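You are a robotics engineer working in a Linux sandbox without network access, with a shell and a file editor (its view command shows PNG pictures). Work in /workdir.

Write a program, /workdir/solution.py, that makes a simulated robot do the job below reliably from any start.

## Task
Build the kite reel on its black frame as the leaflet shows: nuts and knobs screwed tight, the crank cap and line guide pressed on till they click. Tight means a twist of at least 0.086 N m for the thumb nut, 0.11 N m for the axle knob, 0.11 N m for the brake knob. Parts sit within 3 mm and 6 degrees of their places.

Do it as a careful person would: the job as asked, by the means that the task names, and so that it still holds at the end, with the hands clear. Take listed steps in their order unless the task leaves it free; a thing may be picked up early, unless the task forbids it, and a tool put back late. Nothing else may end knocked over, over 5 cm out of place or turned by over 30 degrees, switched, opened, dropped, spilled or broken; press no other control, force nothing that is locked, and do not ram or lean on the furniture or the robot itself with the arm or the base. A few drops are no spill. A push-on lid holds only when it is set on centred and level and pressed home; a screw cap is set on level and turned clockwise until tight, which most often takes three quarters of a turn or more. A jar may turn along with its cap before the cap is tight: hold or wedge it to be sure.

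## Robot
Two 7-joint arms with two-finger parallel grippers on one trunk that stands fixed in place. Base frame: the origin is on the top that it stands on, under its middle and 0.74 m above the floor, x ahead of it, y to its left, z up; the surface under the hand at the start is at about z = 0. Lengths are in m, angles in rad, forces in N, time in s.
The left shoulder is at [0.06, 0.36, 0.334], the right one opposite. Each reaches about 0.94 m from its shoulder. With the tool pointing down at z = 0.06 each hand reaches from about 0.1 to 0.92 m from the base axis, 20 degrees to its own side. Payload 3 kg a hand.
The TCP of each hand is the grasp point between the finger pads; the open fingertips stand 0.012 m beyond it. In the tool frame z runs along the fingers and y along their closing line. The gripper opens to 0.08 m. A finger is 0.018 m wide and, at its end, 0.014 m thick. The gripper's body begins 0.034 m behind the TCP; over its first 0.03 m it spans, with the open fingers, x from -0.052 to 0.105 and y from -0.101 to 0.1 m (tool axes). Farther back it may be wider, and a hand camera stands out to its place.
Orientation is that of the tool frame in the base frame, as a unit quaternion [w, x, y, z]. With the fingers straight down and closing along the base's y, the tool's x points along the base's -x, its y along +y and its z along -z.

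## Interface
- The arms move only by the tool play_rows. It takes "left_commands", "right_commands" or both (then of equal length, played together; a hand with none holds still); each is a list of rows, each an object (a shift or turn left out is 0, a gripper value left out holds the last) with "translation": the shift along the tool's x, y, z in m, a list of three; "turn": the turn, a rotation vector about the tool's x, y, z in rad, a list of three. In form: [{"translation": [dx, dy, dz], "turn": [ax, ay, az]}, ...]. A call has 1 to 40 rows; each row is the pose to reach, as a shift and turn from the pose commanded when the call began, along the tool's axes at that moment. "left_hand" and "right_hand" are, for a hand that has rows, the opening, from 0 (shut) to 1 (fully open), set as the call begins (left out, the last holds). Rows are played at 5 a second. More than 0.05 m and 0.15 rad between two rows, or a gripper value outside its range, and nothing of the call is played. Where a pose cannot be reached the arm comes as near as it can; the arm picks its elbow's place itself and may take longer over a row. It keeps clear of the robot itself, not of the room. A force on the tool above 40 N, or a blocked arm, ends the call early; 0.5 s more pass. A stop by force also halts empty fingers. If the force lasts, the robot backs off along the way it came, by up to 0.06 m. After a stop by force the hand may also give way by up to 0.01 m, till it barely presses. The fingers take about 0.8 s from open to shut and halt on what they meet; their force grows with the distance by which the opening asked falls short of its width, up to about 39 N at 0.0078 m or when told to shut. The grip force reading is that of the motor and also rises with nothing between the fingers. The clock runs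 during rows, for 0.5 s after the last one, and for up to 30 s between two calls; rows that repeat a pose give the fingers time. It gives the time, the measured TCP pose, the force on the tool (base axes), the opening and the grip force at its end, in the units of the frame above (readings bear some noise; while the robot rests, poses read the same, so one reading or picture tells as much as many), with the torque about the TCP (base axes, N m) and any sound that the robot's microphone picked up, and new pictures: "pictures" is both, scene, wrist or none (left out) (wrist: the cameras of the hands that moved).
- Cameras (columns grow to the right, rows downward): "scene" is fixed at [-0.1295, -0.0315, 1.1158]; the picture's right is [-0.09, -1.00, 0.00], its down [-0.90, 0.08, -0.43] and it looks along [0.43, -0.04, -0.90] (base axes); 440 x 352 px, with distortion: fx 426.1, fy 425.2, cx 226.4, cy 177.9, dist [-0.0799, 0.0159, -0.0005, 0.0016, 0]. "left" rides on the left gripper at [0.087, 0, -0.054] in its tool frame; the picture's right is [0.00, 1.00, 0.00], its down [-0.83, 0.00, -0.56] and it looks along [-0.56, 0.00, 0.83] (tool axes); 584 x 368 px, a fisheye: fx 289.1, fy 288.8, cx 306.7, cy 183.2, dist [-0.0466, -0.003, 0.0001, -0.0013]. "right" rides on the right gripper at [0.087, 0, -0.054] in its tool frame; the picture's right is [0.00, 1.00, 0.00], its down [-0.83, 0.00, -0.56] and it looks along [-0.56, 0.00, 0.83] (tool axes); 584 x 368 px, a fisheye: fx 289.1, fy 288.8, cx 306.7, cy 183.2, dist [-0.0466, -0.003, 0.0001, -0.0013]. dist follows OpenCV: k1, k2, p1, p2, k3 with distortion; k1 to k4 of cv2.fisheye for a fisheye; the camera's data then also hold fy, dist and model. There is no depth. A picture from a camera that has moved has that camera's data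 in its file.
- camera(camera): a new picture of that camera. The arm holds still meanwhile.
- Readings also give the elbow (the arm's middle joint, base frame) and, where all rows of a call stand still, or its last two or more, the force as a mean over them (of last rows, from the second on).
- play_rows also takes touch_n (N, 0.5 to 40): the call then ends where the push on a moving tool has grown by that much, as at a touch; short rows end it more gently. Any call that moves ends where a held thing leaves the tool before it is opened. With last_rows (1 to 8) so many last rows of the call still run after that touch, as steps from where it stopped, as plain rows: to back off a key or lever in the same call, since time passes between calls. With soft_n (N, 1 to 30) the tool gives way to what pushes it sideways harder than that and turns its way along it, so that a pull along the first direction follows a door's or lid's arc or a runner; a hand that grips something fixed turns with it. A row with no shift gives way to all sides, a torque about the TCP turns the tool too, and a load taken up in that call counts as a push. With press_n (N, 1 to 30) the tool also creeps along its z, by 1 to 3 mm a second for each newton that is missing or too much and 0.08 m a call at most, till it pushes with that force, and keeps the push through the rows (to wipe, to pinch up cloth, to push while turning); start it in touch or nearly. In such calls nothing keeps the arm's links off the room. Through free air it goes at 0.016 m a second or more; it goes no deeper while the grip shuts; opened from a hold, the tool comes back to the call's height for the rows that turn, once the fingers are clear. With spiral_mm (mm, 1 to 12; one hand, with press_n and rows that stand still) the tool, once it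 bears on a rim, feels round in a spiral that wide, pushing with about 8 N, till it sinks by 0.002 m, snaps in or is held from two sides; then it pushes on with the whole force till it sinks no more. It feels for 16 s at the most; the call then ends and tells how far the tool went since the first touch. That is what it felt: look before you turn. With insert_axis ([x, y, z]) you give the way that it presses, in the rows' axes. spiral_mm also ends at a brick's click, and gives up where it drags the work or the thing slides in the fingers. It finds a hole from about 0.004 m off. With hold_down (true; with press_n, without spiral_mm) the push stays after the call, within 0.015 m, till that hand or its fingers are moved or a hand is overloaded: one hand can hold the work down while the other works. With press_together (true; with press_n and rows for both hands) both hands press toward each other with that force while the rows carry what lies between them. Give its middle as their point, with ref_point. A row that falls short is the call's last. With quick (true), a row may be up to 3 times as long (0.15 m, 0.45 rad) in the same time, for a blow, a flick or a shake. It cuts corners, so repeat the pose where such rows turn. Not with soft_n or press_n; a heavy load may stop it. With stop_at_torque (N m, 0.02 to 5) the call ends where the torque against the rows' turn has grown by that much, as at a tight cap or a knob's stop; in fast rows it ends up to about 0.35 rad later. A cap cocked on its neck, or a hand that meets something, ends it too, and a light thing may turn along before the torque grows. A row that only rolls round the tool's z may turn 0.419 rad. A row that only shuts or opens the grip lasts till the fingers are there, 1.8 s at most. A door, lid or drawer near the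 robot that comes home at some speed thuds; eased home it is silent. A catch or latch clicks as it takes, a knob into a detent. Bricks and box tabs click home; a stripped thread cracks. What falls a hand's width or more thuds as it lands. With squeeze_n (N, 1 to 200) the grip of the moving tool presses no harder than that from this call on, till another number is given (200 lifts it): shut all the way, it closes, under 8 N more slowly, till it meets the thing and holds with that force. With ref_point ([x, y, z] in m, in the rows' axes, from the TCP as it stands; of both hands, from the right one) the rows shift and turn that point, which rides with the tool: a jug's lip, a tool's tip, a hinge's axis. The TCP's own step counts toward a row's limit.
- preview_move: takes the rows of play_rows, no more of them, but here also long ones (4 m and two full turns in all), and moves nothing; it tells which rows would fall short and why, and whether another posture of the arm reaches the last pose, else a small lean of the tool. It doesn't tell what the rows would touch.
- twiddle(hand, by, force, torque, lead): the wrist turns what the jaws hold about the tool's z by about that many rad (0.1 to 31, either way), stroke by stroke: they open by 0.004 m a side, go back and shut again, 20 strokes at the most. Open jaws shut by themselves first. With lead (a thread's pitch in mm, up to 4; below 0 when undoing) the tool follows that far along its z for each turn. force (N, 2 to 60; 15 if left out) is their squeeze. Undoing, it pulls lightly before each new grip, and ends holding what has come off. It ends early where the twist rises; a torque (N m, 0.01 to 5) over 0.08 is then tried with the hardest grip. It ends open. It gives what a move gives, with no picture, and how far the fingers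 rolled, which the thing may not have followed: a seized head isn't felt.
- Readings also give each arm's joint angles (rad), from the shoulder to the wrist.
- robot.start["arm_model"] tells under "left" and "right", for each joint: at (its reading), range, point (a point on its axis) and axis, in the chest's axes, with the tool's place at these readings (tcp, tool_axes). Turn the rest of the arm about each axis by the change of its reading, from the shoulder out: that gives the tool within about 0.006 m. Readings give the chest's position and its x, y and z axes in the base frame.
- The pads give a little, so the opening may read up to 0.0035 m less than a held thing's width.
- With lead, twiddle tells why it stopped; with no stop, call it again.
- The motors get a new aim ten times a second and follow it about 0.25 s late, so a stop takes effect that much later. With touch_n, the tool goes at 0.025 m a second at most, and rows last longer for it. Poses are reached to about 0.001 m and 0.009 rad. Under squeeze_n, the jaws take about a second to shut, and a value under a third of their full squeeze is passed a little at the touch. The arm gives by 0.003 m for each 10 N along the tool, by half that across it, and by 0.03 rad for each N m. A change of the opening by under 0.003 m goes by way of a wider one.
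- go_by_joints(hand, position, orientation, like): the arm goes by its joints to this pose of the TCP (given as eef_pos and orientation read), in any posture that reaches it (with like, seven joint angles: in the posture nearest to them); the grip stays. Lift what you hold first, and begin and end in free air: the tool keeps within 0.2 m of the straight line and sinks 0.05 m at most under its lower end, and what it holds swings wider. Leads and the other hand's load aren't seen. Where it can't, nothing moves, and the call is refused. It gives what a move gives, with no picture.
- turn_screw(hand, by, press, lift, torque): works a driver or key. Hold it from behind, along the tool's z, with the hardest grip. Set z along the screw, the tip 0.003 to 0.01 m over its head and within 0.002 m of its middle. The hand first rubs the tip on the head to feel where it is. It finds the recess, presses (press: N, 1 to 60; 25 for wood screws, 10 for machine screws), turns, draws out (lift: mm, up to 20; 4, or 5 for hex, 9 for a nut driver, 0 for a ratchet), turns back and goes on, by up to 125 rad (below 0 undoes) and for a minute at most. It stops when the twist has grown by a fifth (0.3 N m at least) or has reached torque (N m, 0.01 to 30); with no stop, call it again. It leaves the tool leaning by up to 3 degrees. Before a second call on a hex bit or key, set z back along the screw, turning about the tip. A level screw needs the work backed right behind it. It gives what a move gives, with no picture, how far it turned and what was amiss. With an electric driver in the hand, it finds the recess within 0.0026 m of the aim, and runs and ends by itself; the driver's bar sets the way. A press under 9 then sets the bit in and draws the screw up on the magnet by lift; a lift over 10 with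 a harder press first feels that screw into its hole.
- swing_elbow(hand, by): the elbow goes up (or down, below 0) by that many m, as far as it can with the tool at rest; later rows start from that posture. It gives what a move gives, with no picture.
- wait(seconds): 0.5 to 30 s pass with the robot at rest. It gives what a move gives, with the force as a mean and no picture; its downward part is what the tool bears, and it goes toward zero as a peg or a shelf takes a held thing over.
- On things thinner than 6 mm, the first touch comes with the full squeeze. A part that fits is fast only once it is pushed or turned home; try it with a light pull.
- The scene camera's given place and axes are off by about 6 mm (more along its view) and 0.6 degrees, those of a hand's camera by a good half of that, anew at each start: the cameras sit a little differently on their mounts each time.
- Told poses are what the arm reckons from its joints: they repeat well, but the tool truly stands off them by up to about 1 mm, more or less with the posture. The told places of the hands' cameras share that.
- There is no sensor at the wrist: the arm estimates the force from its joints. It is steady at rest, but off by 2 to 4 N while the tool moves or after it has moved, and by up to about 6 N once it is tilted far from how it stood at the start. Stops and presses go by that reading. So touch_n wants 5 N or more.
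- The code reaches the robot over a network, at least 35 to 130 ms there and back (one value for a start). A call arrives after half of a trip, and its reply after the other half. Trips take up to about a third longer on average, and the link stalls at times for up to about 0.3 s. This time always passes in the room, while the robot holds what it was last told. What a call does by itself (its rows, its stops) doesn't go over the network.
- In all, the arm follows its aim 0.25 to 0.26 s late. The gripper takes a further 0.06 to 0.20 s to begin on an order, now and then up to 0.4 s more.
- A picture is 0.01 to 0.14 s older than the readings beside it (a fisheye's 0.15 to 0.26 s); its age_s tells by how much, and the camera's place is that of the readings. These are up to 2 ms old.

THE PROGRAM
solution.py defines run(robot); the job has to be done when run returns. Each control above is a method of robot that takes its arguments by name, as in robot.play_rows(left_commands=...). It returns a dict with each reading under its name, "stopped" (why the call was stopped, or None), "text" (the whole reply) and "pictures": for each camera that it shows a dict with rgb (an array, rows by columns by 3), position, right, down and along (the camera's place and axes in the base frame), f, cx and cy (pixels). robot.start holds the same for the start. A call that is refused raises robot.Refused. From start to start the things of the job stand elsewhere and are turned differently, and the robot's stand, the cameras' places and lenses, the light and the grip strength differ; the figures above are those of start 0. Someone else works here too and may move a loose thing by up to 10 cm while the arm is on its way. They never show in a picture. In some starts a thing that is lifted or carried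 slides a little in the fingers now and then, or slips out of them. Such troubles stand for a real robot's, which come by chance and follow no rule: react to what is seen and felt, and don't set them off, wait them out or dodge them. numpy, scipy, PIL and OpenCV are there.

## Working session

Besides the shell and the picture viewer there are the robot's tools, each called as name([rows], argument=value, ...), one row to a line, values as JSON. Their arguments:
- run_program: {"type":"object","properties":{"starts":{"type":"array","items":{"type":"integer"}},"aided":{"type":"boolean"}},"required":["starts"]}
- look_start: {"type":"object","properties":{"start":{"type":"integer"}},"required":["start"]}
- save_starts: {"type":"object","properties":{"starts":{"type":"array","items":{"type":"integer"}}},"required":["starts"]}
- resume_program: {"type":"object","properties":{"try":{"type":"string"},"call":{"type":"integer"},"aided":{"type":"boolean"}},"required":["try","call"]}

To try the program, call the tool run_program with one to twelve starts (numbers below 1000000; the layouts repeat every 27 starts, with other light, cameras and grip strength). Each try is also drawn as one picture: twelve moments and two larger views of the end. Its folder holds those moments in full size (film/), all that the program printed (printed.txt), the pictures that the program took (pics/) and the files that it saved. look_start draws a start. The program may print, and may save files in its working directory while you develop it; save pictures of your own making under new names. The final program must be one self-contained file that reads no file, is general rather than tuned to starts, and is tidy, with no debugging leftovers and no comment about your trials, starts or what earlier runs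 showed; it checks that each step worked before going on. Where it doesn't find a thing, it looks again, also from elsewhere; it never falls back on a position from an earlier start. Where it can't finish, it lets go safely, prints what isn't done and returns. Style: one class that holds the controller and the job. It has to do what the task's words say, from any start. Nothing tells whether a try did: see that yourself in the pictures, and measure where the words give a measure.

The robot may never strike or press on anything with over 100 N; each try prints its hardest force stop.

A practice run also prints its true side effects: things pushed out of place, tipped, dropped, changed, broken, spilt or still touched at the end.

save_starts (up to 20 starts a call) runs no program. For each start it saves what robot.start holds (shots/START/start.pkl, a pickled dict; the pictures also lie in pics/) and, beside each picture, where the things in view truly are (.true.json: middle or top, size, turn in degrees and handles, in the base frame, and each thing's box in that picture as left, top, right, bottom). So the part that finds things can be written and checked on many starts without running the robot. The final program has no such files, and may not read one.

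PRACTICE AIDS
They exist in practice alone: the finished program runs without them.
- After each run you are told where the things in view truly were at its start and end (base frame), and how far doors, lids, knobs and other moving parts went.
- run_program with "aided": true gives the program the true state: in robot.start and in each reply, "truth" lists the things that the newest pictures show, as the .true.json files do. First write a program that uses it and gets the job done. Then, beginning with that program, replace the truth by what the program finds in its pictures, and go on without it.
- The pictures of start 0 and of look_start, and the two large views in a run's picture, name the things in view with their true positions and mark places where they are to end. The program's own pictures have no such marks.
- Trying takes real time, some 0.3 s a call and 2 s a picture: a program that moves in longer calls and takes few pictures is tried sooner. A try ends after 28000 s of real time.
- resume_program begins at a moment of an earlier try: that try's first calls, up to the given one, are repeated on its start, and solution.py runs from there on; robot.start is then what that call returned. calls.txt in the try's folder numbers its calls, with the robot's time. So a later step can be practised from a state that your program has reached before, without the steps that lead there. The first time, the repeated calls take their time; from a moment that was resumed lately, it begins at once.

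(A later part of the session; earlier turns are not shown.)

```bash
cd /workdir; cat src/w_find.py src/x_plan.py
```

```text
    # ---------------------------------------------------------------- finding things

    def map_table(self, views):
        """Finds the table's top and the fixtures on it from the colours seen at each spot."""
        votes = np.full(TABLE_GRID.shape[:2] + (4,), 1e-9)
        for view in views:
            seen = self.in_sight(view, TABLE_GRID)
            at = tuple(self.project(view, TABLE_GRID[seen]).round().astype(int).T[::-1])
            colours, dark = view.colours[at], view.lightness[at] < -0.4
            votes[seen] += (np.c_[(colours == WOOD) & ~dark, colours == BROWN,
                                  dark & np.isin(colours, (GREY, BROWN)), np.ones(len(dark))]
                            / np.linalg.norm(TABLE_GRID[seen] - view.place, axis=1)[:, None] ** 4)
        wood, brown, dark = np.moveaxis(votes[..., :3] / votes[..., 3:], -1, 0)
        patches = ndimage.label(ndimage.binary_opening(wood > 0.75, np.ones((5, 5))))[0]
        ours = patches == np.bincount(patches[patches > 0]).argmax()
        top = np.zeros(ours.shape, np.uint8)
        cv2.fillConvexPoly(top, cv2.convexHull(np.argwhere(ours)[:, ::-1].astype(np.int32)), 1)
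        self.edge_distance = ndimage.distance_transform_edt(np.pad(top, 1))[1:-1, 1:-1] * CELL
        half_turn = np.radians(np.arange(-90, 90, 1.5))
        jig, worth = self.locate(dark * top, 0.0317, 0.1718, half_turn)
        if worth < 0.4:
            raise RuntimeError("the frame is not in sight")
        ends = [make_pose(jig[:3] + 0.0472 * heading(yaw + np.pi / 2), yaw)
                for yaw in (jig[3], wrap(jig[3] + np.pi))]
        near = sorted(views, key=lambda view: np.linalg.norm(view.place - jig[:3]))[:3]
        upper = np.vstack([SHAPES[kind] for kind in FRAME_KINDS[1:]])
        frame = max(ends, key=lambda pose: sum(
            self.best_pose(view, upper, pose_grid(pose, 0.01, 0.001))[1] for view in near))
        self.fixtures = [thing(kind, frame, "fixed") for kind in FRAME_KINDS]
        brown[np.abs((TABLE_GRID - jig[:3]) @ heading(jig[3])) < 0.045] = 0
        stand, worth = self.locate(brown * top, 0.019, 0.019, half_turn[30:90:5])
        if worth > 0.15:
            self.fixtures.append(thing("stand", stand, "fixed"))
        foot, worth = self.locate((1 - wood) * (self.edge_distance > 0.04), 0.02, 0.212,
                                  half_turn[40:80], open_back=True)
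        if worth > 0.5:
            foot[:3] -= 0.02 * heading(foot[3])
            self.fixtures.append(thing("leaflet", foot, "fixed"))

    @staticmethod
    def locate(shares, a, b, yaws, open_back=False):
        """The pose of a rectangle with half sides a and b that is fullest, with least round it."""
        span = np.arange(-int((b + 0.03) / CELL), int((b + 0.03) / CELL) + 1) * CELL
        spots = np.stack(np.meshgrid(span, span, 0.0, indexing="ij"), -1)[:, :, 0]
        best = None, -1.0
        for yaw in yaws:
            x, y, _ = np.moveaxis(spots @ rot(2, yaw), -1, 0)
            outside = np.maximum(np.abs(x) - a, np.abs(y) - b)
            inner = np.clip(0.5 - outside / CELL, 0, 1)
            ring = (1 - inner) * (outside < 0.016) * ((x < a) | (not open_back))
            scores = cv2.filter2D(shares, -1, inner / inner.sum() - ring / ring.sum(),
                                  borderType=cv2.BORDER_CONSTANT)
            if scores.max() > best[1]:
                best = make_pose(TABLE_GRID.reshape(-1, 3)[scores.argmax()], yaw), scores.max()
        return best

    def table_margin(self, position):
        """How far inside the table's edge this spot lies."""
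        cell = ((position[..., :2] - TABLE_GRID[0, 0, :2]) / CELL).round().astype(int)
        cell = np.clip(cell, 0, np.array(TABLE_GRID.shape[:2]) - 1)
        return self.edge_distance[cell[..., 0], cell[..., 1]]

    def covers(self, view, points, item, margin=0.0):
        """Which points this thing hides from the camera."""
        axes = pose_axes(item.pose)
        return hidden((points - item.pose[:3]) @ axes, (self.eye(view)[0] - item.pose[:3]) @ axes,
                      grown(SHAPES[item.kind], margin))

    def open_table(self, view):
        """Each pixel's spot on the table, and whether the hand and the reel leave it in sight."""
        rows, columns = view.colours.shape
        ground = self.on_plane(view, np.dstack(np.meshgrid(np.arange(columns), np.arange(rows))), 0.0)
        coarse = ground[1::3, 1::3]
        clear = self.in_sight(view, coarse)
        for item in self.fixtures + [part for part in self.parts if part.state == "fitted"]:
            if item.kind != "leaflet":
                clear[clear] = ~self.covers(view, coarse[clear], item, 0.002)
        return ground, cv2.resize(clear.astype(np.uint8), (columns, rows), None, 0, 0, 0) > 0

    def patches(self, view, clear):
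        """The patches of a part's colour that have wood round them, each with its box of pixels."""
        fringe = ndimage.binary_dilation(np.isin(view.colours, (RED, TEAL, BLUE, GREEN)), iterations=3)
        for colour in set(COLOURS.values()):
            mask = (view.colours == colour) & clear
            if colour == GREY:
                mask = (mask | (view.colours == BROWN) & clear) & ~fringe
            blobs = ndimage.label(ndimage.binary_opening(ndimage.binary_fill_holes(mask), np.ones((3, 3))))[0]
            for label, box in enumerate(ndimage.find_objects(blobs), 1):
                box = tuple(slice(max(0, s.start - pad), s.stop + pad) for s in box
                            for pad in [6 + (s.stop - s.start) // 3])
                blob = blobs[box] == label
                ring = ndimage.binary_dilation(blob, iterations=5) & clear[box]
                ring &= ~ndimage.binary_dilation(blob, iterations=2)
                wood = ring & (view.colours[box] == WOOD)
                rim = ndimage.binary_dilation(blob) & ~blob
                if (blob.sum() > 14 and mask[box][blob].mean() > 0.3 and clear[box][rim].mean() > 0.7
                        and wood.sum() > max(0.65 * ring.sum(), 4 * blob.sum() ** 0.5)):
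                    lightness = view.lightness[box]
                    yield colour, box, blob, np.median(lightness[blob]) - np.median(lightness[wood])

    def sightings(self, view, ground, clear):
        """The parts that stand upright on the table, as far as this view tells."""
        fixtures = cKDTree(self.obstacles(self.fixtures)[:, :2])
        for colour, box, blob, lightness in self.patches(view, clear):
            middle = ground[box][blob].mean(0)
            if not self.well_seen(view, middle):
                continue
            away = np.linalg.norm(middle - view.place)
            part = max((self.compare(view, kind, ground[box], blob, clear[box]) for kind in COLOURS
                        if COLOURS[kind] == colour
                        and (colour != GREY or (kind in BLACK_KINDS) == (lightness < -0.53))),
                       key=lambda guess: guess.worth)
            if part.kind in ("spacer", "bearing"):
                sealed, contrast = self.find_seal(view, part.pose)
                part.kind = "bearing" if contrast > 0.045 or away > 0.3 and lightness < 0.15 else "spacer"
                part.pose = sealed if contrast > 0.1 else part.pose
            if (part.worth > (0.68 if colour == GREY else 0.55) and self.table_margin(part.pose) > 0.01
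                    and fixtures.query(part.pose[:2])[0] > RADIUS[part.kind] - 0.008):
                part.trust, part.view = (part.worth - 0.4) / away, view
                yield part

    @staticmethod
    def well_seen(view, spot):
        return np.linalg.norm(spot - view.place) < min(0.62, 2.1 * view.place[2])

    def update_parts(self, view):
        """Brings the list of loose parts up to date: some may be gone, others new or better seen."""
        ground, clear = self.open_table(view)
        for part in self.loose():
            points = part.pose[:3] + top_points(SHAPES[part.kind][:1])
            if self.well_seen(view, part.pose[:3]) and self.in_sight(view, points).all():
                at = tuple(self.project(view, points).round().astype(int).T[::-1])
                if (clear[at] & (view.colours[at] == WOOD)).mean() > 0.85:
                    self.forget(part)
        for seen in self.sightings(view, ground, clear):
            rivals = [part for part in self.loose()
                      if distance(part.pose, seen.pose) < RADIUS[part.kind] + RADIUS[seen.kind] - 0.004]
            if all(seen.trust > part.trust * (0.3 if distance(part.pose, seen.pose) > 0.008
                                              and view.time > part.view.time + 60 else 0.8)
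                   for part in rivals):
                self.find_yaw(view, seen)
                for part in rivals:
                    self.forget(part)
                self.parts.append(seen)

    def find_yaw(self, view, part):
        """Turns a flange or the line guide until its studs, pin or sides lie on the picture's edges."""
        if part.kind in SYMMETRY:
            solids = SHAPES[part.kind]
            cut = 3 * (part.kind != "line guide")
            poses = [make_pose(part.pose[:3], yaw) for yaw in np.arange(0, SYMMETRY[part.kind], 0.07)]
            part.pose = max((self.best_pose(view, solids[cut:], pose_grid(pose, 0.001, 0.001, 0.02, 0.02),
                                            [solids[:cut]]) for pose in poses), key=lambda found: found[1])[0]

    def loose(self, kind=None):
        return [part for part in self.parts if part.state == "loose" and kind in (None, part.kind)]

    def forget(self, part):
        self.parts = [other for other in self.parts if other is not part]

    def find_seal(self, view, pose):
        """The nearby pose at which a bearing's seal would be darkest beside its rings, and by how much."""
        poses = pose_grid(pose, 0.004, 0.0005)
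        circle = np.array([heading(angle) for angle in np.arange(0, 6.28, 0.4)])
        rings = np.array([0.0056, 0.0076, 0.0096])[:, None, None] * circle + 0.007 * UP
        pixels = self.project(view, poses[:, None, :3] + rings.reshape(-1, 3)).astype(np.float32)
        inner, seal, outer = np.split(cv2.remap(view.lightness, pixels, None, cv2.INTER_LINEAR), 3, 1)
        contrasts = np.percentile((inner + outer) / 2 - seal, 35, axis=1)
        return poses[contrasts.argmax()], contrasts.max()

    def compare(self, view, kind, ground, blob, clear):
        """Stands a part of this kind where the patch is, and rates how well their outlines agree."""
        thin = (slice(None, None, 1 + len(blob) // 70),) * 2
        ground, blob, clear = ground[thin], blob[thin], clear[thin]
        place, middle = self.eye(view)[0], ground[blob].mean(0)
        best = thing(kind, None, "loose", worth=-1.0)
        for yaw in np.arange(4 if kind == "line guide" else 1) * np.pi / 4:
            share = SHAPES[kind][0, 5] / 2 / place[2]
            part = thing(kind, make_pose((middle + share * (place - middle)) * [1, 1, 0], yaw), "loose")
            for step in range(4):
                shape = self.covers(view, ground, part)
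                if step < 3 and (shape & clear).any():
                    part.pose[:3] += (1 - share) * (middle - ground[shape & clear].mean(0))
            part.worth = ((shape & blob).sum() / ((shape | blob) & clear).sum()
                          * min(1.0, 1.5 * (shape & clear).sum() / max(1, shape.sum())))
            best = max(best, part, key=lambda guess: guess.worth)
        return best

    # ---------------------------------------------------------------- choosing grips and places

    def seat(self, step):
        """The pose of the step's part once it is home."""
        place, on_reel, _ = POSTS[step.post]
        yaw = self.reel_yaw if on_reel or step.kind in LARGE else self.frame[3]
        return make_pose(self.frame[:3] * [1, 1, 0] + rot(2, yaw) @ np.r_[place, step.seat], yaw)

    def grips(self, part, lean, points):
        """The ways of closing the fingers on the part that keep the hand off these points."""
        width, tips = GRIPS[part.kind]
        yaws = {"studded flange": part.pose[3] + np.arange(6) * np.pi / 3,
                "line guide": part.pose[3] + np.array([0.5, 1.5]) * np.pi}.get(part.kind, YAWS)
        if "flange" in part.kind:
            pins = top_points(SHAPES[part.kind][3:]) @ pose_axes(part.pose).T
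            points = np.vstack([points, part.pose[:3] + pins])
        sine, cosine = abs(np.sin(lean)), np.cos(lean)
        corner, depth = FINGERTIP * sine - 0.009 * cosine, FINGERTIP * cosine + 0.009 * sine
        height = max(tips + (depth if lean else FINGERTIP), hand_depth(tool_axes(0.0, lean)) + 0.002)
        sides = (-1, 1) if part.kind == "spool" else (0,)
        for yaw, side, beyond in product(yaws, sides, (0.001, 0.005) if lean else (0.0,)):
            axes, ahead = tool_axes(yaw, lean), max(corner, 0.0) + beyond
            if height - depth + (ahead - corner) * sine / cosine > max(tips + 0.004, HEIGHT[part.kind] - 0.002):
                continue
            reach = side * SPOOL_WALL * axes[:, 1] + height * UP - np.sign(lean) * ahead * heading(yaw)
            for opening in (width + 0.014, width + 0.007):
                gap = self.hand_gap(part.pose[:3] * [1, 1, 0] + reach, axes, opening, points)
                if gap > 0.008 or gap > 0.0025 and opening < width + 0.01:
                    yield SimpleNamespace(
                        axes=axes, reach=reach, opening=opening, gap=gap, lean=lean,
                        offset=-reach @ axes, part_axes=axes.T @ pose_axes(part.pose),
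                        cost=3 * abs(lean) + 0.1 * abs(wrap(yaw)) + 150 * beyond
                        + 100 * max(0.012 - gap, 0) + 30 * (width + 0.014 - opening))
                    break

    def placing_yaws(self, step, offset, part_axes):
        """The tool's headings at which a part that is held like this can go on its post."""
        yaw = self.seat(step)[3]
        turned = yaw - np.arctan2(*(tool_axes(0.0) @ part_axes)[[1, 0], 0])
        thirds = np.arange(3) * 2 * np.pi / 3
        if step.kind == "spool":
            return (yaw - np.sign(offset[1]) * np.pi / -2 + thirds[:, None] + [0, -0.3, 0.3]).ravel()
        if step.kind == "thumb nut":
            return yaw + np.arctan2(*POSTS[step.post][0][::-1]) + np.array([0, np.pi])
        if step.kind == "line guide":
            return [yaw - np.pi / 2]
        return {"studded flange": turned + thirds, "crank flange": [turned],
                "bearing": self.reel_yaw + np.arange(6) * np.pi / 3}.get(step.kind, YAWS[::2])

    def placing(self, hand, step, offset, part_axes):
        """The cost and the tool's axes of the plainest way to set the part on, or None."""
        room, options = cKDTree(self.obstacles()), []
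        others = self.obstacles(self.loose() + self.fixtures[len(FRAME_KINDS):])
        for yaw in self.placing_yaws(step, offset, part_axes):
            axes = tool_axes(yaw)
            position = np.r_[self.seat(step)[:2], step.let_go] - axes @ offset
            found = self.posture(hand, position, axes, room, self.roll_room(step))
            if found and self.hand_gap(position, axes, 0.04, others) > 0.004:
                options.append((found[1] + 0.1 * abs(wrap(yaw)), axes))
        return min(options, key=lambda option: option[0], default=None)

    @staticmethod
    def roll_room(step):
        return 0.15 + (SCREWS[step.kind][3] / 2 if step.kind in SCREWS else 0.0)

    def plan_grip(self, part, step=None, leans=(0.0,), points=None):
        """The best grip that an arm can reach; with a step, one from which it can also fit the part."""
        points = self.obstacles(without=part) if points is None else points
        room, placings, best = cKDTree(self.obstacles()), {}, SimpleNamespace(cost=np.inf, hand=None)
        for lean in leans:
            grips = self.grips(part, lean, points) if 3 * abs(lean) < best.cost else []
            for grip, hand in product(sorted(grips, key=lambda grip: grip.cost), SIDE):
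                found = grip.cost < best.cost and self.posture(
                    hand, part.pose[:3] * [1, 1, 0] + grip.reach, grip.axes, room)
                placing = 0.0, None
                if found and step:
                    key = hand, grip.offset[1].round(2), tool_yaw(grip.axes) * (part.kind in SYMMETRY)
                    if key not in placings:
                        placings[key] = self.placing(hand, step, grip.offset, grip.part_axes)
                    placing = placings[key]
                if found and placing and (cost := grip.cost + found[1] + placing[0]) < best.cost:
                    best = SimpleNamespace(**{**vars(grip), "cost": cost}, hand=hand, placing=placing[1])
        return best if best.hand else None

    def free_spots(self, kind):
        """Places on the table with room round them for this part and a hand, the handiest first."""
        spots = TABLE_GRID[::5, ::5].reshape(-1, 3)
        room = cKDTree(self.obstacles(self.fixtures + self.parts + self.whole_reel())[:, :2])
        gaps = np.minimum(room.query(spots[:, :2])[0], self.table_margin(spots) - 0.03) - RADIUS[kind]
        bases = np.hypot(spots[:, 0] - SHOULDER[0], np.abs(spots[:, 1]) - SHOULDER[1])
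        usable = (gaps > 0.035) & (bases > 0.22 + RADIUS[kind]) & (spots[:, 0] > 0.17)
        costs = np.linalg.norm(spots - self.frame[:3], axis=1) - 4 * np.minimum(gaps, 0.07)
        return spots[usable][np.argsort(costs[usable])]

    def whole_reel(self):
        return [thing(step.kind, self.seat(step), "fitted") for step in STEPS]
```

```bash
cd /workdir; cat src/x_skills.py src/z_job.py
```

```text
    # ---------------------------------------------------------------- measuring from close by

    def two_views(self, hand, position, axes, opening, without=None):
        """From above this pose, looks steeply down at what lies under it, and then from the pose."""
        points = self.obstacles(without=without)
        room, forward = cKDTree(points), heading(tool_yaw(axes))
        for ahead, up in ((0.05, 0.025), (0.05, 0.06), (0.03, 0.08), (0.0, 0.08)):
            outlook = position + ahead * forward + up * UP
            if (self.hand_gap(outlook - 0.02 * UP, axes, opening, points) > 0.006
                    and self.posture(hand, outlook, axes, room)):
                break
        self.reach(hand, position + up * UP, axes)
        self.reach(hand, outlook, axes)
        views = [self.look(hand)]
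        self.reach(hand, position + up * UP, axes)
        self.reach(hand, position, axes)
        return views + [self.look(hand)]

    def reach(self, hand, position, axes=None, **options):
        if not self.move(hand, position, axes, **options):
            raise RuntimeError(f"the {hand} hand was stopped on its way")

    def approach(self, hand, position, axes, above, roll_room=0.15):
        if not self.travel(hand, position, axes, above, roll_room):
            raise RuntimeError(f"the {hand} arm finds no way to its goal")

    def cover(self, pose, without=None):
        """The round solids of the fitted parts, in the frame of this pose."""
        solids = [np.zeros((0, 6))]
        for part in self.parts:
            if part.state == "fitted" and part is not without and part.kind != "line guide":
                own = SHAPES[part.kind]
                places = (part.pose[:3] + own[:, :3] * [1, 1, 0] @ rot(2, part.pose[3]).T - pose[:3]) @ rot(2, pose[3])
                solids.append(np.c_[places[:, :2], own[:, 2:4], own[:, 4:] + places[:, 2:]])
        return [np.vstack(solids)]

    def measure_post(self, views, step):
        """The pose of the step's post in these views; its height is the arm's error there."""
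        solids = POSTS[step.post][2].copy()
        solids[:, 4] = np.maximum(solids[:, 4], step.seat * (step.post != "socket"))
        if step.kind == "crank cap":
            solids[:, 4] = 0.098
        solids = solids[solids[:, 5] >= solids[:, 4]]
        pose = self.seat(step) * [1, 1, 0, 1, 0, 0]
        turn, cover = 0.1 * (step.post == "studs"), self.cover(pose)
        pose = self.best_pose(views[0], solids, pose_grid(pose, 0.004 if turn else 0.006, 0.001, turn, 0.02), cover)[0]
        pose, worth = self.fit(views, solids, pose, [0.003, 0.003, 0.001, turn, 0, 0], cover)
        if worth < 0.3:
            raise RuntimeError(f"the {step.post} is not where it should be")
        if turn:
            self.turned_reel(pose[3])
        return pose

    def turned_reel(self, yaw):
        """Notes the reel's heading, and with it where the parts on it stand."""
        self.reel_yaw = yaw
        for part in self.parts:
            if part.state == "fitted":
                part.pose = self.seat(part.step)

    def measure_reel(self, hand):
        """Finds the axle and the reel's heading from above."""
        self.approach(hand, self.frame[:3] + [0.03, 0, 0.16], tool_axes(0.0), 0.0)
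        view, solids = self.look(hand), POSTS["studs"][2]
        pose = make_pose(self.frame[:3] * [1, 1, 0], self.reel_yaw)
        cover, period = self.cover(pose), 2 * np.pi / 3
        if any(part.kind == "crank flange" and part.state == "fitted" for part in self.parts):
            solids, period = np.vstack([solids[:2], moved(SHAPES["crank flange"][:4], z=0.06)] + [
                moved(POSTS["stud 1"][2], *POSTS[f"stud {k}"][0]) for k in (1, 2, 3)]), 2 * np.pi
        pose = max((self.best_pose(view, solids, pose_grid(pose + [0, 0, 0, turn, 0, 0], 0.002, 0.001, 0.03, 0.015))
                    for turn in np.arange(-period / 2, period / 2, 0.075)), key=lambda found: found[1])[0]
        pose = self.fit([view], solids, pose, [0.002, 0.002, 0.0005, 0.05, 0, 0])[0]
        self.frame[:2] = pose[:2]
        self.turned_reel(pose[3])

    def seen_in_hand(self, view):
        """Where this view shows the held part, in the tool's frame."""
        held = view.held
        tilt_x, tilt_y, yaw = Rotation.from_matrix(view.tool @ held.axes).as_euler("XYZ")
        pose = np.r_[view.tcp + view.tool @ held.offset, yaw, tilt_x, tilt_y]
        solids = SHAPES[held.part.kind]
        poses = pose_grid(pose, 0.004, 0.001)
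        pose = self.best_pose(view, solids, poses, past_load=False)[0]
        pose, worth = self.fit([view], solids, pose, [0.003, 0.003, 0, 0, 0, 0], past_load=False)
        return (pose[:3] - view.tcp) @ view.tool, worth

    def check_grip(self, hand, view=None):
        """Makes sure that the part is still in the fingers and, with a view, that it has not slid."""
        held = self.held[hand]
        if self.width(hand) < held.width - 0.003:
            self.held[hand] = None
            self.forget(held.part)
            raise RuntimeError(f"the {held.part.kind} slipped out of the fingers")
        if view and np.linalg.norm(self.seen_in_hand(view)[0] - held.seen) > 0.0015:
            raise RuntimeError(f"the {held.part.kind} slid in the fingers")

    # ---------------------------------------------------------------- picking up and setting down

    def pick(self, part, plan):
        """Finds the part again from close by, grips it as planned and lifts it."""
        hand, axes, kind = plan.hand, plan.axes, part.kind
        self.set_opening(hand, plan.opening)
        above = max(HEIGHT[kind] + 0.03 - plan.reach[2], 0.025)
        self.approach(hand, part.pose[:3] * [1, 1, 0] + plan.reach, axes, above + 0.06)
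        views = self.two_views(hand, part.pose[:3] * [1, 1, 0] + plan.reach + above * UP, axes, plan.opening)
        for view in views:
            self.update_parts(view)
        near = [other for other in self.loose(kind) if distance(other.pose, part.pose) < 0.012]
        if not near:
            raise RuntimeError(f"the {kind} is no longer where it was")
        planned, part, solids = part.pose, near[0], SHAPES[kind]
        turn = 0.1 * (kind in SYMMETRY)
        pose = part.pose.copy()
        pose[3] = planned[3] + wrap(pose[3] - planned[3], SYMMETRY.get(kind, 1e-9))
        pose = self.best_pose(views[0], solids, pose_grid(pose, 0.004, 0.001, 2 * turn, 0.04))[0]
        pose, worth = self.fit(views, solids, pose, [0.003, 0.003, 0.001, turn, 0, 0])
        if worth < 0.3:
            self.forget(part)
            raise RuntimeError(f"what was taken for the {kind} does not look like it")
        part.pose = pose * [1, 1, 0, 1, 0, 0]
        axes = rot(2, pose[3] - planned[3]) @ axes
        position = pose[:3] + rot(2, pose[3] - planned[3]) @ plan.reach
        if (abs(pose[3] - planned[3]) > 0.3
                or self.hand_gap(position, axes, plan.opening, self.obstacles(without=part)) < 0.0015):
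            raise RuntimeError(f"the {kind} needs another grip")
        self.reach(hand, position + above * UP, axes)
        self.settle(hand, position + above * UP, axes)
        self.move(hand, self.aim[hand][0] - above * UP, step=0.02, touch_n=10)
        if np.linalg.norm(self.tcp(hand) - position) > 0.003:
            raise RuntimeError(f"the fingers did not get down round the {kind}")
        self.shift(hand, np.zeros(3), rest=3, squeeze_n=200, **{hand + "_hand": 0.0})
        if not -0.005 < self.width(hand) - GRIPS[kind][0] < 0.002:
            self.set_opening(hand, plan.opening)
            raise RuntimeError(f"the fingers did not close on the {kind}")
        offset = (pose[:3] - self.tcp(hand)) @ self.tool(hand)
        offset[1] = plan.offset[1]
        part.state = "held"
        held = self.held[hand] = SimpleNamespace(
            part=part, offset=offset, axes=self.tool(hand).T @ pose_axes(pose), width=self.width(hand))
        held.seen = self.seen_in_hand(self.look(hand))[0]
        self.shift(hand, 0.02 * UP, step=0.005)
        self.check_grip(hand)
        self.shift(hand, (TRAVEL_HEIGHT - self.aim[hand][0][2]) * UP, step=0.02)
        self.check_grip(hand)

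    def foot(self, hand):
        return (self.tcp(hand) + self.tool(hand) @ self.held[hand].offset)[2]

    def lower(self, hand, height, force=6):
        """Lowers the held part to that height or until it touches."""
        self.shift(hand, (height - self.foot(hand)) * UP, step=0.003, rest=2, touch_n=force)

    def let_go(self, hand, pose, state):
        part = self.held[hand].part
        self.set_opening(hand, GRIPS[part.kind][0] + 0.008)
        part.pose, part.state, self.held[hand] = pose, state, None

    def put_aside(self, hand):
        """Stands the held part upright on a free spot of the table."""
        held = self.held[hand]
        self.rise(hand, TRAVEL_HEIGHT)
        upright = Rotation.from_matrix(held.axes.T)
        for spot, yaw in product(self.free_spots(held.part.kind)[:40], sorted(YAWS[::2], key=abs)):
            axes = upright.as_matrix()
            axes = rot(2, yaw - tool_yaw(axes)) @ axes
            position = spot - axes @ held.offset
            if (self.hand_gap(position, axes, 0.05, self.obstacles()) > 0.01
                    and self.travel(hand, position, axes, 0.09)):
                self.check_grip(hand)
                self.update_parts(self.look(hand))
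                if cKDTree(self.obstacles()[:, :2]).query(spot[:2])[0] > RADIUS[held.part.kind] + 0.025:
                    break
        else:
            raise RuntimeError(f"there is no room to set the {held.part.kind} down")
        self.reach(hand, position + 0.012 * UP)
        self.lower(hand, -0.004)
        self.check_grip(hand)
        held.part.trust = 0.0
        self.let_go(hand, make_pose(spot, np.arctan2(*(axes @ held.axes)[[1, 0], 0])), "loose")
        self.shift(hand, 0.05 * UP, step=0.01)

    # ---------------------------------------------------------------- fitting a part

    def over_post(self, hand, step, axes, offset):
        """Takes the tool to above the step's post, as if it held the part there, and measures the post."""
        foot = np.r_[self.seat(step)[:2], step.let_go]
        above = POSTS[step.post][2][:, 5].max() + 0.014 - step.let_go
        self.approach(hand, foot - axes @ offset, axes, above + 0.04, self.roll_room(step))
        if self.held[hand]:
            self.check_grip(hand)
        views = self.two_views(hand, foot - axes @ offset + above * UP, axes, self.width(hand))
        if self.held[hand]:
            self.check_grip(hand, views[1])
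        return self.measure_post(views, step)

    def slide_on(self, hand, step, post, axes):
        """Lowers the held part onto the post, feeling for the way in where it catches."""
        held = self.held[hand]
        position = post[:3] + (POSTS[step.post][2][:, 5].max() + 0.004) * UP - axes @ held.offset
        self.reach(hand, position, axes)
        self.settle(hand, position, axes)
        goal = post[2] + step.let_go
        for width in (2, 3, 4):
            self.lower(hand, goal - 0.003)
            self.check_grip(hand)
            if self.foot(hand) < goal + 0.002:
                return
            self.shift(hand, np.zeros(3), rest=1, press_n=10, spiral_mm=width)
            self.shift(hand, 0.001 * UP)
        raise RuntimeError(f"the {step.kind} does not go on the {step.post}")

    def press_home(self, hand, step, post):
        """Presses the held part down, harder each time, until it clicks."""
        heard = self.reading["text"]
        for force in (10, 14, 19, 25, 32):
            if "snap" in heard or "click" in heard:
                return
            self.shift(hand, 0.001 * UP)
            self.lower(hand, post[2] + step.seat - 0.006, force)
            heard = self.reading["text"]
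        if "snap" not in heard and "click" not in heard:
            raise RuntimeError(f"the {step.kind} does not click")

    def roll(self, hand, by, sink=0.0, wait=0, **options):
        """Turns the tool about its own axis, after sinking a little and waiting for some rows."""
        count = 1 + int(abs(by) / 0.4)
        rows = [{"translation": [0.0, 0.0, sink], "turn": [0.0, 0.0, by * share]}
                for share in np.r_[np.zeros(wait), np.arange(1, count + 1) / count]]
        stopped = self.call("play_rows", **{hand + "_commands": rows}, **options)["stopped"]
        position, axes = self.aim[hand]
        self.took_aim(hand, None if stopped else position + sink * axes[:, 2], axes @ rot(2, by))
        if stopped:
            raise RuntimeError(f"the {hand} hand was stopped while turning")

    def screw_tight(self, hand, step, depth):
        """Turns the part between the open fingers, stroke by stroke, until they slip on it.

        The squeeze limits the twist, which is read as the torque that goes when the fingers open.
        """
        pitch, wanted, squeeze, stroke = SCREWS[step.kind]
        width, turned, ahead, tight = GRIPS[step.kind][0], 0.0, 0.0, 0
        while turned < 2 * THREAD_TURN:
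            if step.kind == "thumb nut" and turned + stroke > THREAD_TURN - 2:
                stroke = 0.7
            self.roll(hand, -stroke / 2 - ahead)
            sink = min(depth, pitch * stroke / 2 / np.pi)
            self.roll(hand, stroke, sink, 5, squeeze_n=squeeze, **{hand + "_hand": 0.0})
            turned, ahead, depth = turned + stroke, stroke / 2, depth - sink
            gripped, loaded = self.width(hand), self.reading[hand + "_ft_torque"][2]
            self.set_opening(hand, width + 0.008)
            twist = abs(loaded - self.reading[hand + "_ft_torque"][2])
            if gripped < width - 0.005:
                break
            tight = tight + 1 if twist > wanted + 0.04 else 0
            if tight == 2:
                return
            if turned > THREAD_TURN + 5 and not tight:
                squeeze = min(squeeze + 1, 26.0)
        raise RuntimeError(f"the {step.kind} does not get tight")

    def measure_fitted(self, hand, part):
        """How far a fitted part stands above its seat and how far it leans; also the fit's worth."""
        axes = tool_axes(tool_yaw(self.tool(hand)))
        position = np.r_[self.aim[hand][0][:2], max(part.pose[2] + HEIGHT[part.kind] + 0.03, 0.115)]
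        self.reach(hand, position, step=0.01)
        self.set_opening(hand, 0.06)
        views = self.two_views(hand, position, axes, 0.06)
        solids, cover = SHAPES[part.kind], self.cover(part.pose, part)
        pose = self.best_pose(views[0], solids, pose_grid(part.pose, 0.003, 0.001), cover)[0]
        pose, worth = self.fit(views, solids, pose, [0.003, 0.003, 0.003, 0, 0, 0], cover)
        return pose[2] - part.pose[2], worth

    # ---------------------------------------------------------------- the job

    def survey(self, shift=0.0):
        """Views of the whole table, taken by each hand on its own side."""
        views = []
        for hand, (x, y, yaw) in product(SIDE, SURVEY):
            position = np.array([x - shift, (y + shift) * SIDE[hand], SURVEY_HEIGHT])
            if self.travel(hand, position, tool_axes(yaw + 10 * shift)):
                views.append(self.look(hand))
        return views

    def calibrate(self, hand):
        """Finds how the camera really sits on the hand, from views of the frame from all sides."""
        solids = np.vstack([SHAPES[kind] for kind in FRAME_KINDS if kind != "bar"])
        cover, matches, side = [SHAPES["bar"]], [], SIDE[hand]
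        for x, z, yaw, lean in ((0.0, 0.19, 0.0, 0.0), (0.02, 0.125, 0.0, 0.0), (0.01, 0.14, 0.0, -0.4),
                                (0.0, 0.125, -side, 0.0), (0.0, 0.125, side, 0.0), (0.0, 0.15, 2 * side, 0.0)):
            if self.travel(hand, self.frame[:3] + [x, 0, z], tool_axes(yaw * np.pi / 2, lean)):
                view = self.look(hand)
                pose = self.best_pose(view, solids, pose_grid(self.frame, 0.014, 0.001), cover)[0]
                pose, worth = self.fit([view], solids, pose, [0.01, 0.01, 0.004, 0.03, 0.01, 0.01], cover, 4.0)
                if worth > 0.35:
                    matches.append(self.match(view, solids, pose, 1.5, cover))
        if len(matches) < 3:
            raise RuntimeError(f"the {hand} camera does not see enough of the frame")
        pose, spread = self.frame, [0.02, 0.02, 0.0005, 0.05, 0.002, 0.002]
        for scale in (8.0, 3.0, 1.0, 0.6, 0.6, 0.6):
            if scale < 1:
                matches = [self.match(match.view, solids, pose, 1.5, cover) for match in matches]
            pose, self.mount[hand], _ = self.solve(matches, pose, self.frame, spread, scale,
                                                   [0.005] * 3 + [0.01] * 3)
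        self.frame[[0, 1, 3]] = pose[[0, 1, 3]]

    def get_ready(self):
        """Finds the frame and the parts, and calibrates both cameras."""
        for hand in SIDE:
            self.rise(hand, SURVEY_HEIGHT)
        for hand in sorted(SIDE, key=lambda hand: -SIDE[hand] * self.tcp(hand)[1]):
            self.park(hand)
        views = self.survey()
        self.map_table(views)
        self.frame = self.fixtures[0].pose
        for hand in reversed(SIDE):
            self.calibrate(hand)
        self.reel_yaw = self.frame[3] + np.pi
        for view in views:
            self.update_parts(view)

    def search(self, kind):
        """Looks for a missing part: first closely at those that resemble it, then all over the table."""
        for part in [part for part in self.loose() if COLOURS[part.kind] == COLOURS[kind]
                     and part.kind not in LARGE and part.trust < 2]:
            for hand, yaw in product(sorted(SIDE, key=lambda hand: -SIDE[hand] * part.pose[1]), YAWS[::3]):
                if self.travel(hand, part.pose[:3] + 0.14 * UP - 0.03 * heading(yaw), tool_axes(yaw)):
                    self.update_parts(self.look(hand))
                    break
            if self.loose(kind):
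                return
        for shift in (0.0, 0.06, -0.06):
            for view in self.survey(shift):
                self.update_parts(view)
            if self.loose(kind):
                return
        raise LookupError(f"no {kind} is to be found")

    def move_aside(self, part):
        """Moves a part to a free spot; tells whether any grip on it could be reached."""
        plan = self.plan_grip(part, leans=LEANS)
        if plan:
            self.pick(part, plan)
            self.put_aside(plan.hand)
        return bool(plan)

    def choose(self, step):
        """A part for the step and its grip; a part that cannot be gripped where it is gets moved."""
        for _ in range(4):
            if not self.loose(step.kind):
                self.search(step.kind)
            parts = self.loose(step.kind)
            options = [(plan, part) for part in parts if (plan := self.plan_grip(part, step))]
            if options:
                return min(options, key=lambda option: option[0].cost)
            neighbours = [other for other in self.loose() if any(
                0 < distance(other.pose, part.pose) < RADIUS[other.kind] + 0.09 for part in parts)]
            if not any(self.move_aside(part) for part in parts + neighbours):
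                break
        raise RuntimeError(f"no hand can grip the {step.kind}")

    def fit_part(self, step):
        """One try at a step of the leaflet."""
        plan, part = self.choose(step)
        hand, axes = plan.hand, plan.placing
        if POSTS[step.post][1]:
            self.measure_reel(hand)
        if step.kind in LARGE:
            post = self.over_post(hand, step, axes, plan.offset)
        self.pick(part, plan)
        held = self.held[hand]
        yaws = self.placing_yaws(step, held.offset, held.axes)
        axes = tool_axes(min(yaws, key=lambda yaw: abs(wrap(yaw - tool_yaw(axes)))))
        if step.kind in LARGE:
            self.approach(hand, post[:3] + step.let_go * UP - axes @ held.offset, axes, 0.105 - step.let_go)
            self.check_grip(hand, self.look(hand))
        else:
            post = self.over_post(hand, step, axes, held.offset)
        self.slide_on(hand, step, post, axes)
        if step.kind in ("crank cap", "line guide"):
            self.press_home(hand, step, post)
        depth = self.foot(hand) - post[2] - step.seat
        self.reach(hand, self.tcp(hand) + 0.0003 * UP, axes)
        part = held.part
        part.step = step
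        self.let_go(hand, self.seat(step), "fitted")
        if step.kind in SCREWS:
            self.screw_tight(hand, step, depth)
        self.measure_fitted(hand, part)

    def recover(self):
        """After a setback: lifts the hands clear, and sets down what they hold."""
        for hand in SIDE:
            if self.held[hand]:
                self.shift(hand, 0.04 * UP, step=0.005)
                self.check_grip(hand)
                self.put_aside(hand)
            self.rise(hand, TRAVEL_HEIGHT)

    def persist(self, action, *arguments):
        """Tries an action again and again while it meets setbacks."""
        for attempt in range(12):
            try:
                if attempt:
                    self.recover()
                return action(*arguments)
            except RuntimeError as setback:
                print(f"Trying again: {setback}.")
        raise LookupError("too many setbacks")

    def make_room(self):
        """Moves the parts away that the growing reel would put out of a hand's reach."""
        points = self.obstacles(self.fixtures + self.whole_reel())
        for part in self.loose():
            if (part.kind not in LARGE + ("spacer",) and distance(part.pose, self.frame) < 0.2
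                    and not self.plan_grip(part, points=points) and self.move_aside(part)):
                return self.make_room()

    def build(self):
        self.get_ready()
        self.persist(self.make_room)
        for step in STEPS:
            self.persist(self.fit_part, step)
        for hand in SIDE:
            self.park(hand)
```

```bash
cd /workdir; cat dev/proxy.py dev/survey.py; cat tools/off.py tools/pic.py tools/seq.py tools/lay.py; ls runs | tail -20
```

```text
import pickle, sys, os
np.set_printoptions(precision=2, suppress=True, linewidth=170)
LOG = open('log.txt', 'w')
def log(*a):
    print(*a, file=LOG, flush=True)
class Proxy:
    def __init__(s, robot, first=0):
        s._r = robot; s.start = robot.start; s.Refused = robot.Refused; s.n = first; s.f = open('replies.pkl', 'wb'); s.truth = {}
        pickle.dump((first, 'start', {}, robot.start), s.f)
    def __getattr__(s, name):
        def go(**k):
            try:
                r = getattr(s._r, name)(**k)
            except s.Refused as e:
                log('   REFUSED', name, str(e)[:300]); pickle.dump((s.n, name, k, 'refused'), s.f); raise
            s.n += 1
            pickle.dump((s.n, name, k, r), s.f); s.f.flush()
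            h = k.get('hand') or k.get('camera') or ('left' if 'left_commands' in k else 'right')
            extra = [l for l in r['text'].splitlines() if not l.startswith(('left_', 'right_', 'chest', 'time', 'truth', 'Picture', 'picture', 'stops so far', 'head pan')) and 'joints allow' not in l]
            if name != 'wait' and name != 'camera' and (r.get('stopped') or name == 'twiddle' or extra or 'press_n' in k or 'touch_n' in k):
                log(f'   #{s.n}', name, {a: b for a, b in k.items() if 'commands' not in a and a not in ('position', 'like', 'orientation')}, np.array(r[h + '_eef_pos']) * 1000, 'F', r[h + '_ft_force'], 'T', r[h + '_ft_torque'], 'w', r[h + '_grip_width'], ' | '.join(extra).replace("; the commanded pose now lies on the row's line, as far along as the tool got", '').replace('the force on the tool changed by as much as was asked', 'TOUCH')[:420])
            return r
        return go
def run(robot):
    b = ReelBuilder(Proxy(robot)); b.fixtures.append(SimpleNamespace(kind='unseen', pose=np.zeros(6), state='fixed'))
    for h in SIDE: b.rise(h, SURVEY_HEIGHT)
    for h in sorted(SIDE, key=lambda h: -SIDE[h] * b.tcp(h)[1]): b.park(h)
    for h, s in SIDE.items():
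        for x, y, yaw in SURVEY:
            if b.travel(h, np.array([x, y * s, SURVEY_HEIGHT]), tool_axes(yaw)):
                b.call('wait', seconds=.5); b.robot.camera(camera=h)
            else: log('cannot', h, x, y, yaw)
    b.park('right'); b.robot.camera(camera='scene')
# offline: rebuild views from a run's replies with the current sources
import sys,pickle,cv2,numpy as np
sys.path.insert(0,'/workdir/tools')
import build
from pic import replies
np.set_printoptions(precision=2,suppress=True,linewidth=170)
exec(compile(build.text(),'sol','exec'))
def load(run,want=None):
    b=None; V={}
    for n,name,a,r in replies(run):
        if r=='refused': continue
        if name=='start':
            st=r if 'arm_model' in r else dict(r,arm_model=pickle.load(open('/workdir/shots/0/start.pkl','rb'))['arm_model'])
            b=ReelBuilder(SimpleNamespace(start=st))
        if 'left_eef_pos' in r: b.reading=r
        if name=='camera' and a['camera']!='scene' and (want is None or want(n)):
            V[n]=b.make_view(a['camera'],r['pictures'][a['camera']]); V[n].truth=r.get('truth'); V[n].n=n
    return b,V
def draw(b,v,solids,pose,cover=(),k=3,size=None,past_load=True,dots=True):
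    P,T=b.outline(v,solids,pose,cover,past_load); uv=b.project(v,pose[:3]+P@pose_axes(pose).T)
    im=cv2.resize(np.clip(v.image,0,255).astype(np.uint8)[:,:,::-1],None,fx=k,fy=k,interpolation=cv2.INTER_CUBIC)
    q=((uv+.5)*k-.5).round().astype(int)
    if dots:
        for x,y in q: im[y:y+1+(k>3),x:x+1+(k>3)]=(0,255,0)
    if size:
        c=(q.min(0)+q.max(0))/2 if len(q) else np.array([292,184])*k
        im=cv2.getRectSubPix(im,size,tuple(map(float,np.round(c))))
    return im[::-1,::-1].copy()
def sheet(L,cols,f='/workdir/view/m.png'):
    L=list(L)
    while len(L)%cols: L.append(L[0]*0)
    cv2.imwrite(f,np.vstack([np.hstack(L[i:i+cols]) for i in range(0,len(L),cols)]))
# pic.py run cols scale n1 n2 ... [x0 y0 x1 y1 via CROP env]; pictures turned so that they look upright
import sys,pickle,cv2,os,numpy as np
def replies(run):
    f=open(f'/workdir/runs/{run}/replies.pkl','rb')
    while True:
        try: yield pickle.load(f)
        except EOFError: return
if __name__=='__main__':
    run=sys.argv[1]; cols=int(sys.argv[2]); k=float(sys.argv[3]); want=[int(a) for a in sys.argv[4:]]; ims={}
    x0,y0,x1,y1=eval(os.environ.get('CROP','0,0,584,368'))
    for n,name,a,r in replies(run):
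        if name=='camera' and n in want:
            im=r['pictures'][a['camera']]['rgb'][:,:,::-1]
            if a['camera']!='scene': im=im[::-1,::-1]
            im=cv2.resize(np.ascontiguousarray(im[y0:y1,x0:x1]),None,fx=k,fy=k,interpolation=cv2.INTER_CUBIC)
            cv2.putText(im,str(n),(2,12),0,.45,(0,255,255),1); ims[n]=im
    L=[ims[n] for n in want if n in ims]
    while len(L)%cols: L.append(L[0]*0)
    cv2.imwrite('/workdir/view/m.png',np.vstack([np.hstack(L[i:i+cols]) for i in range(0,len(L),cols)]))
import sys; sys.path.insert(0,'/workdir/tools')
from pic import replies
import numpy as np
np.set_printoptions(precision=1,suppress=True,linewidth=170)
lo,hi=int(sys.argv[2]),int(sys.argv[3]); h='right'
for n,name,a,r in replies(sys.argv[1]):
    h=a.get('hand') or a.get('camera') or ('left' if 'left_commands' in a else 'right' if 'right_commands' in a else h)
    if lo<=n<=hi and r!='refused' and 'left_eef_pos' in r and (name!='wait' or len(sys.argv)>4):
        print(n,name[:5],h[0],r['time'],np.array(r[h+'_eef_pos'])*1000,'F',r[h+'_ft_force'],'w',r[h+'_grip_width'],r[h+'_finger_force'],{k:(round(v,3) if isinstance(v,float) else v) for k,v in a.items() if k in('touch_n','press_n','left_hand','right_hand','by')},(r['stopped'] or '')[:70])
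# offline world from the true layouts
from off import *
TR={s:T for s,T in pickle.load(open('/workdir/dev/truths.pkl','rb')).values()}
NAMES = {'reel spacer': 'spacer', 'line spool': 'spool', 'ball bearing': 'bearing'}
def world(start,cls=None):
    st=pickle.load(open(f'/workdir/shots/{start}/start.pkl','rb')); st={k:v for k,v in st.items() if k!='pictures'}
    b=(cls or ReelBuilder)(SimpleNamespace(start=st,Refused=KeyError)); th=lambda k,p,s='loose':SimpleNamespace(kind=k,pose=p,state=s)
    for t in TR[start]:
        k = NAMES.get(t['name'], t['name']); c = np.array(t['centre']) * [1, 1, 0]
        if k == 'reel frame':
            b.A = c + [0, .047, 0]
            b.fixtures += [th(n, make_pose(b.A), 'fixed') for n in ('jig', 'bar', 'axle', 'brake post', 'socket')] + [th('stand', make_pose(b.A + [-.1, .106, 0]), 'fixed')]
        elif k == 'leaflet': b.fixtures.append(th(k, make_pose(c - [.097, 0, 0], np.radians(t['yaw'] + 90)), 'fixed'))
        elif k in SHAPES: b.parts.append(th(k, make_pose(c, np.radians(t['yaw']) + (np.pi / 2 if k == 'line guide' else -np.pi/2))))
    return b
021_start0
022_start0
023_start0
023_start27
023_start54
024_start0
024_start27
024_start54
025_start1
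025_start11
025_start14
025_start15
025_start16
025_start17
025_start19
025_start2
025_start22
025_start6
025_start7
025_start8
```

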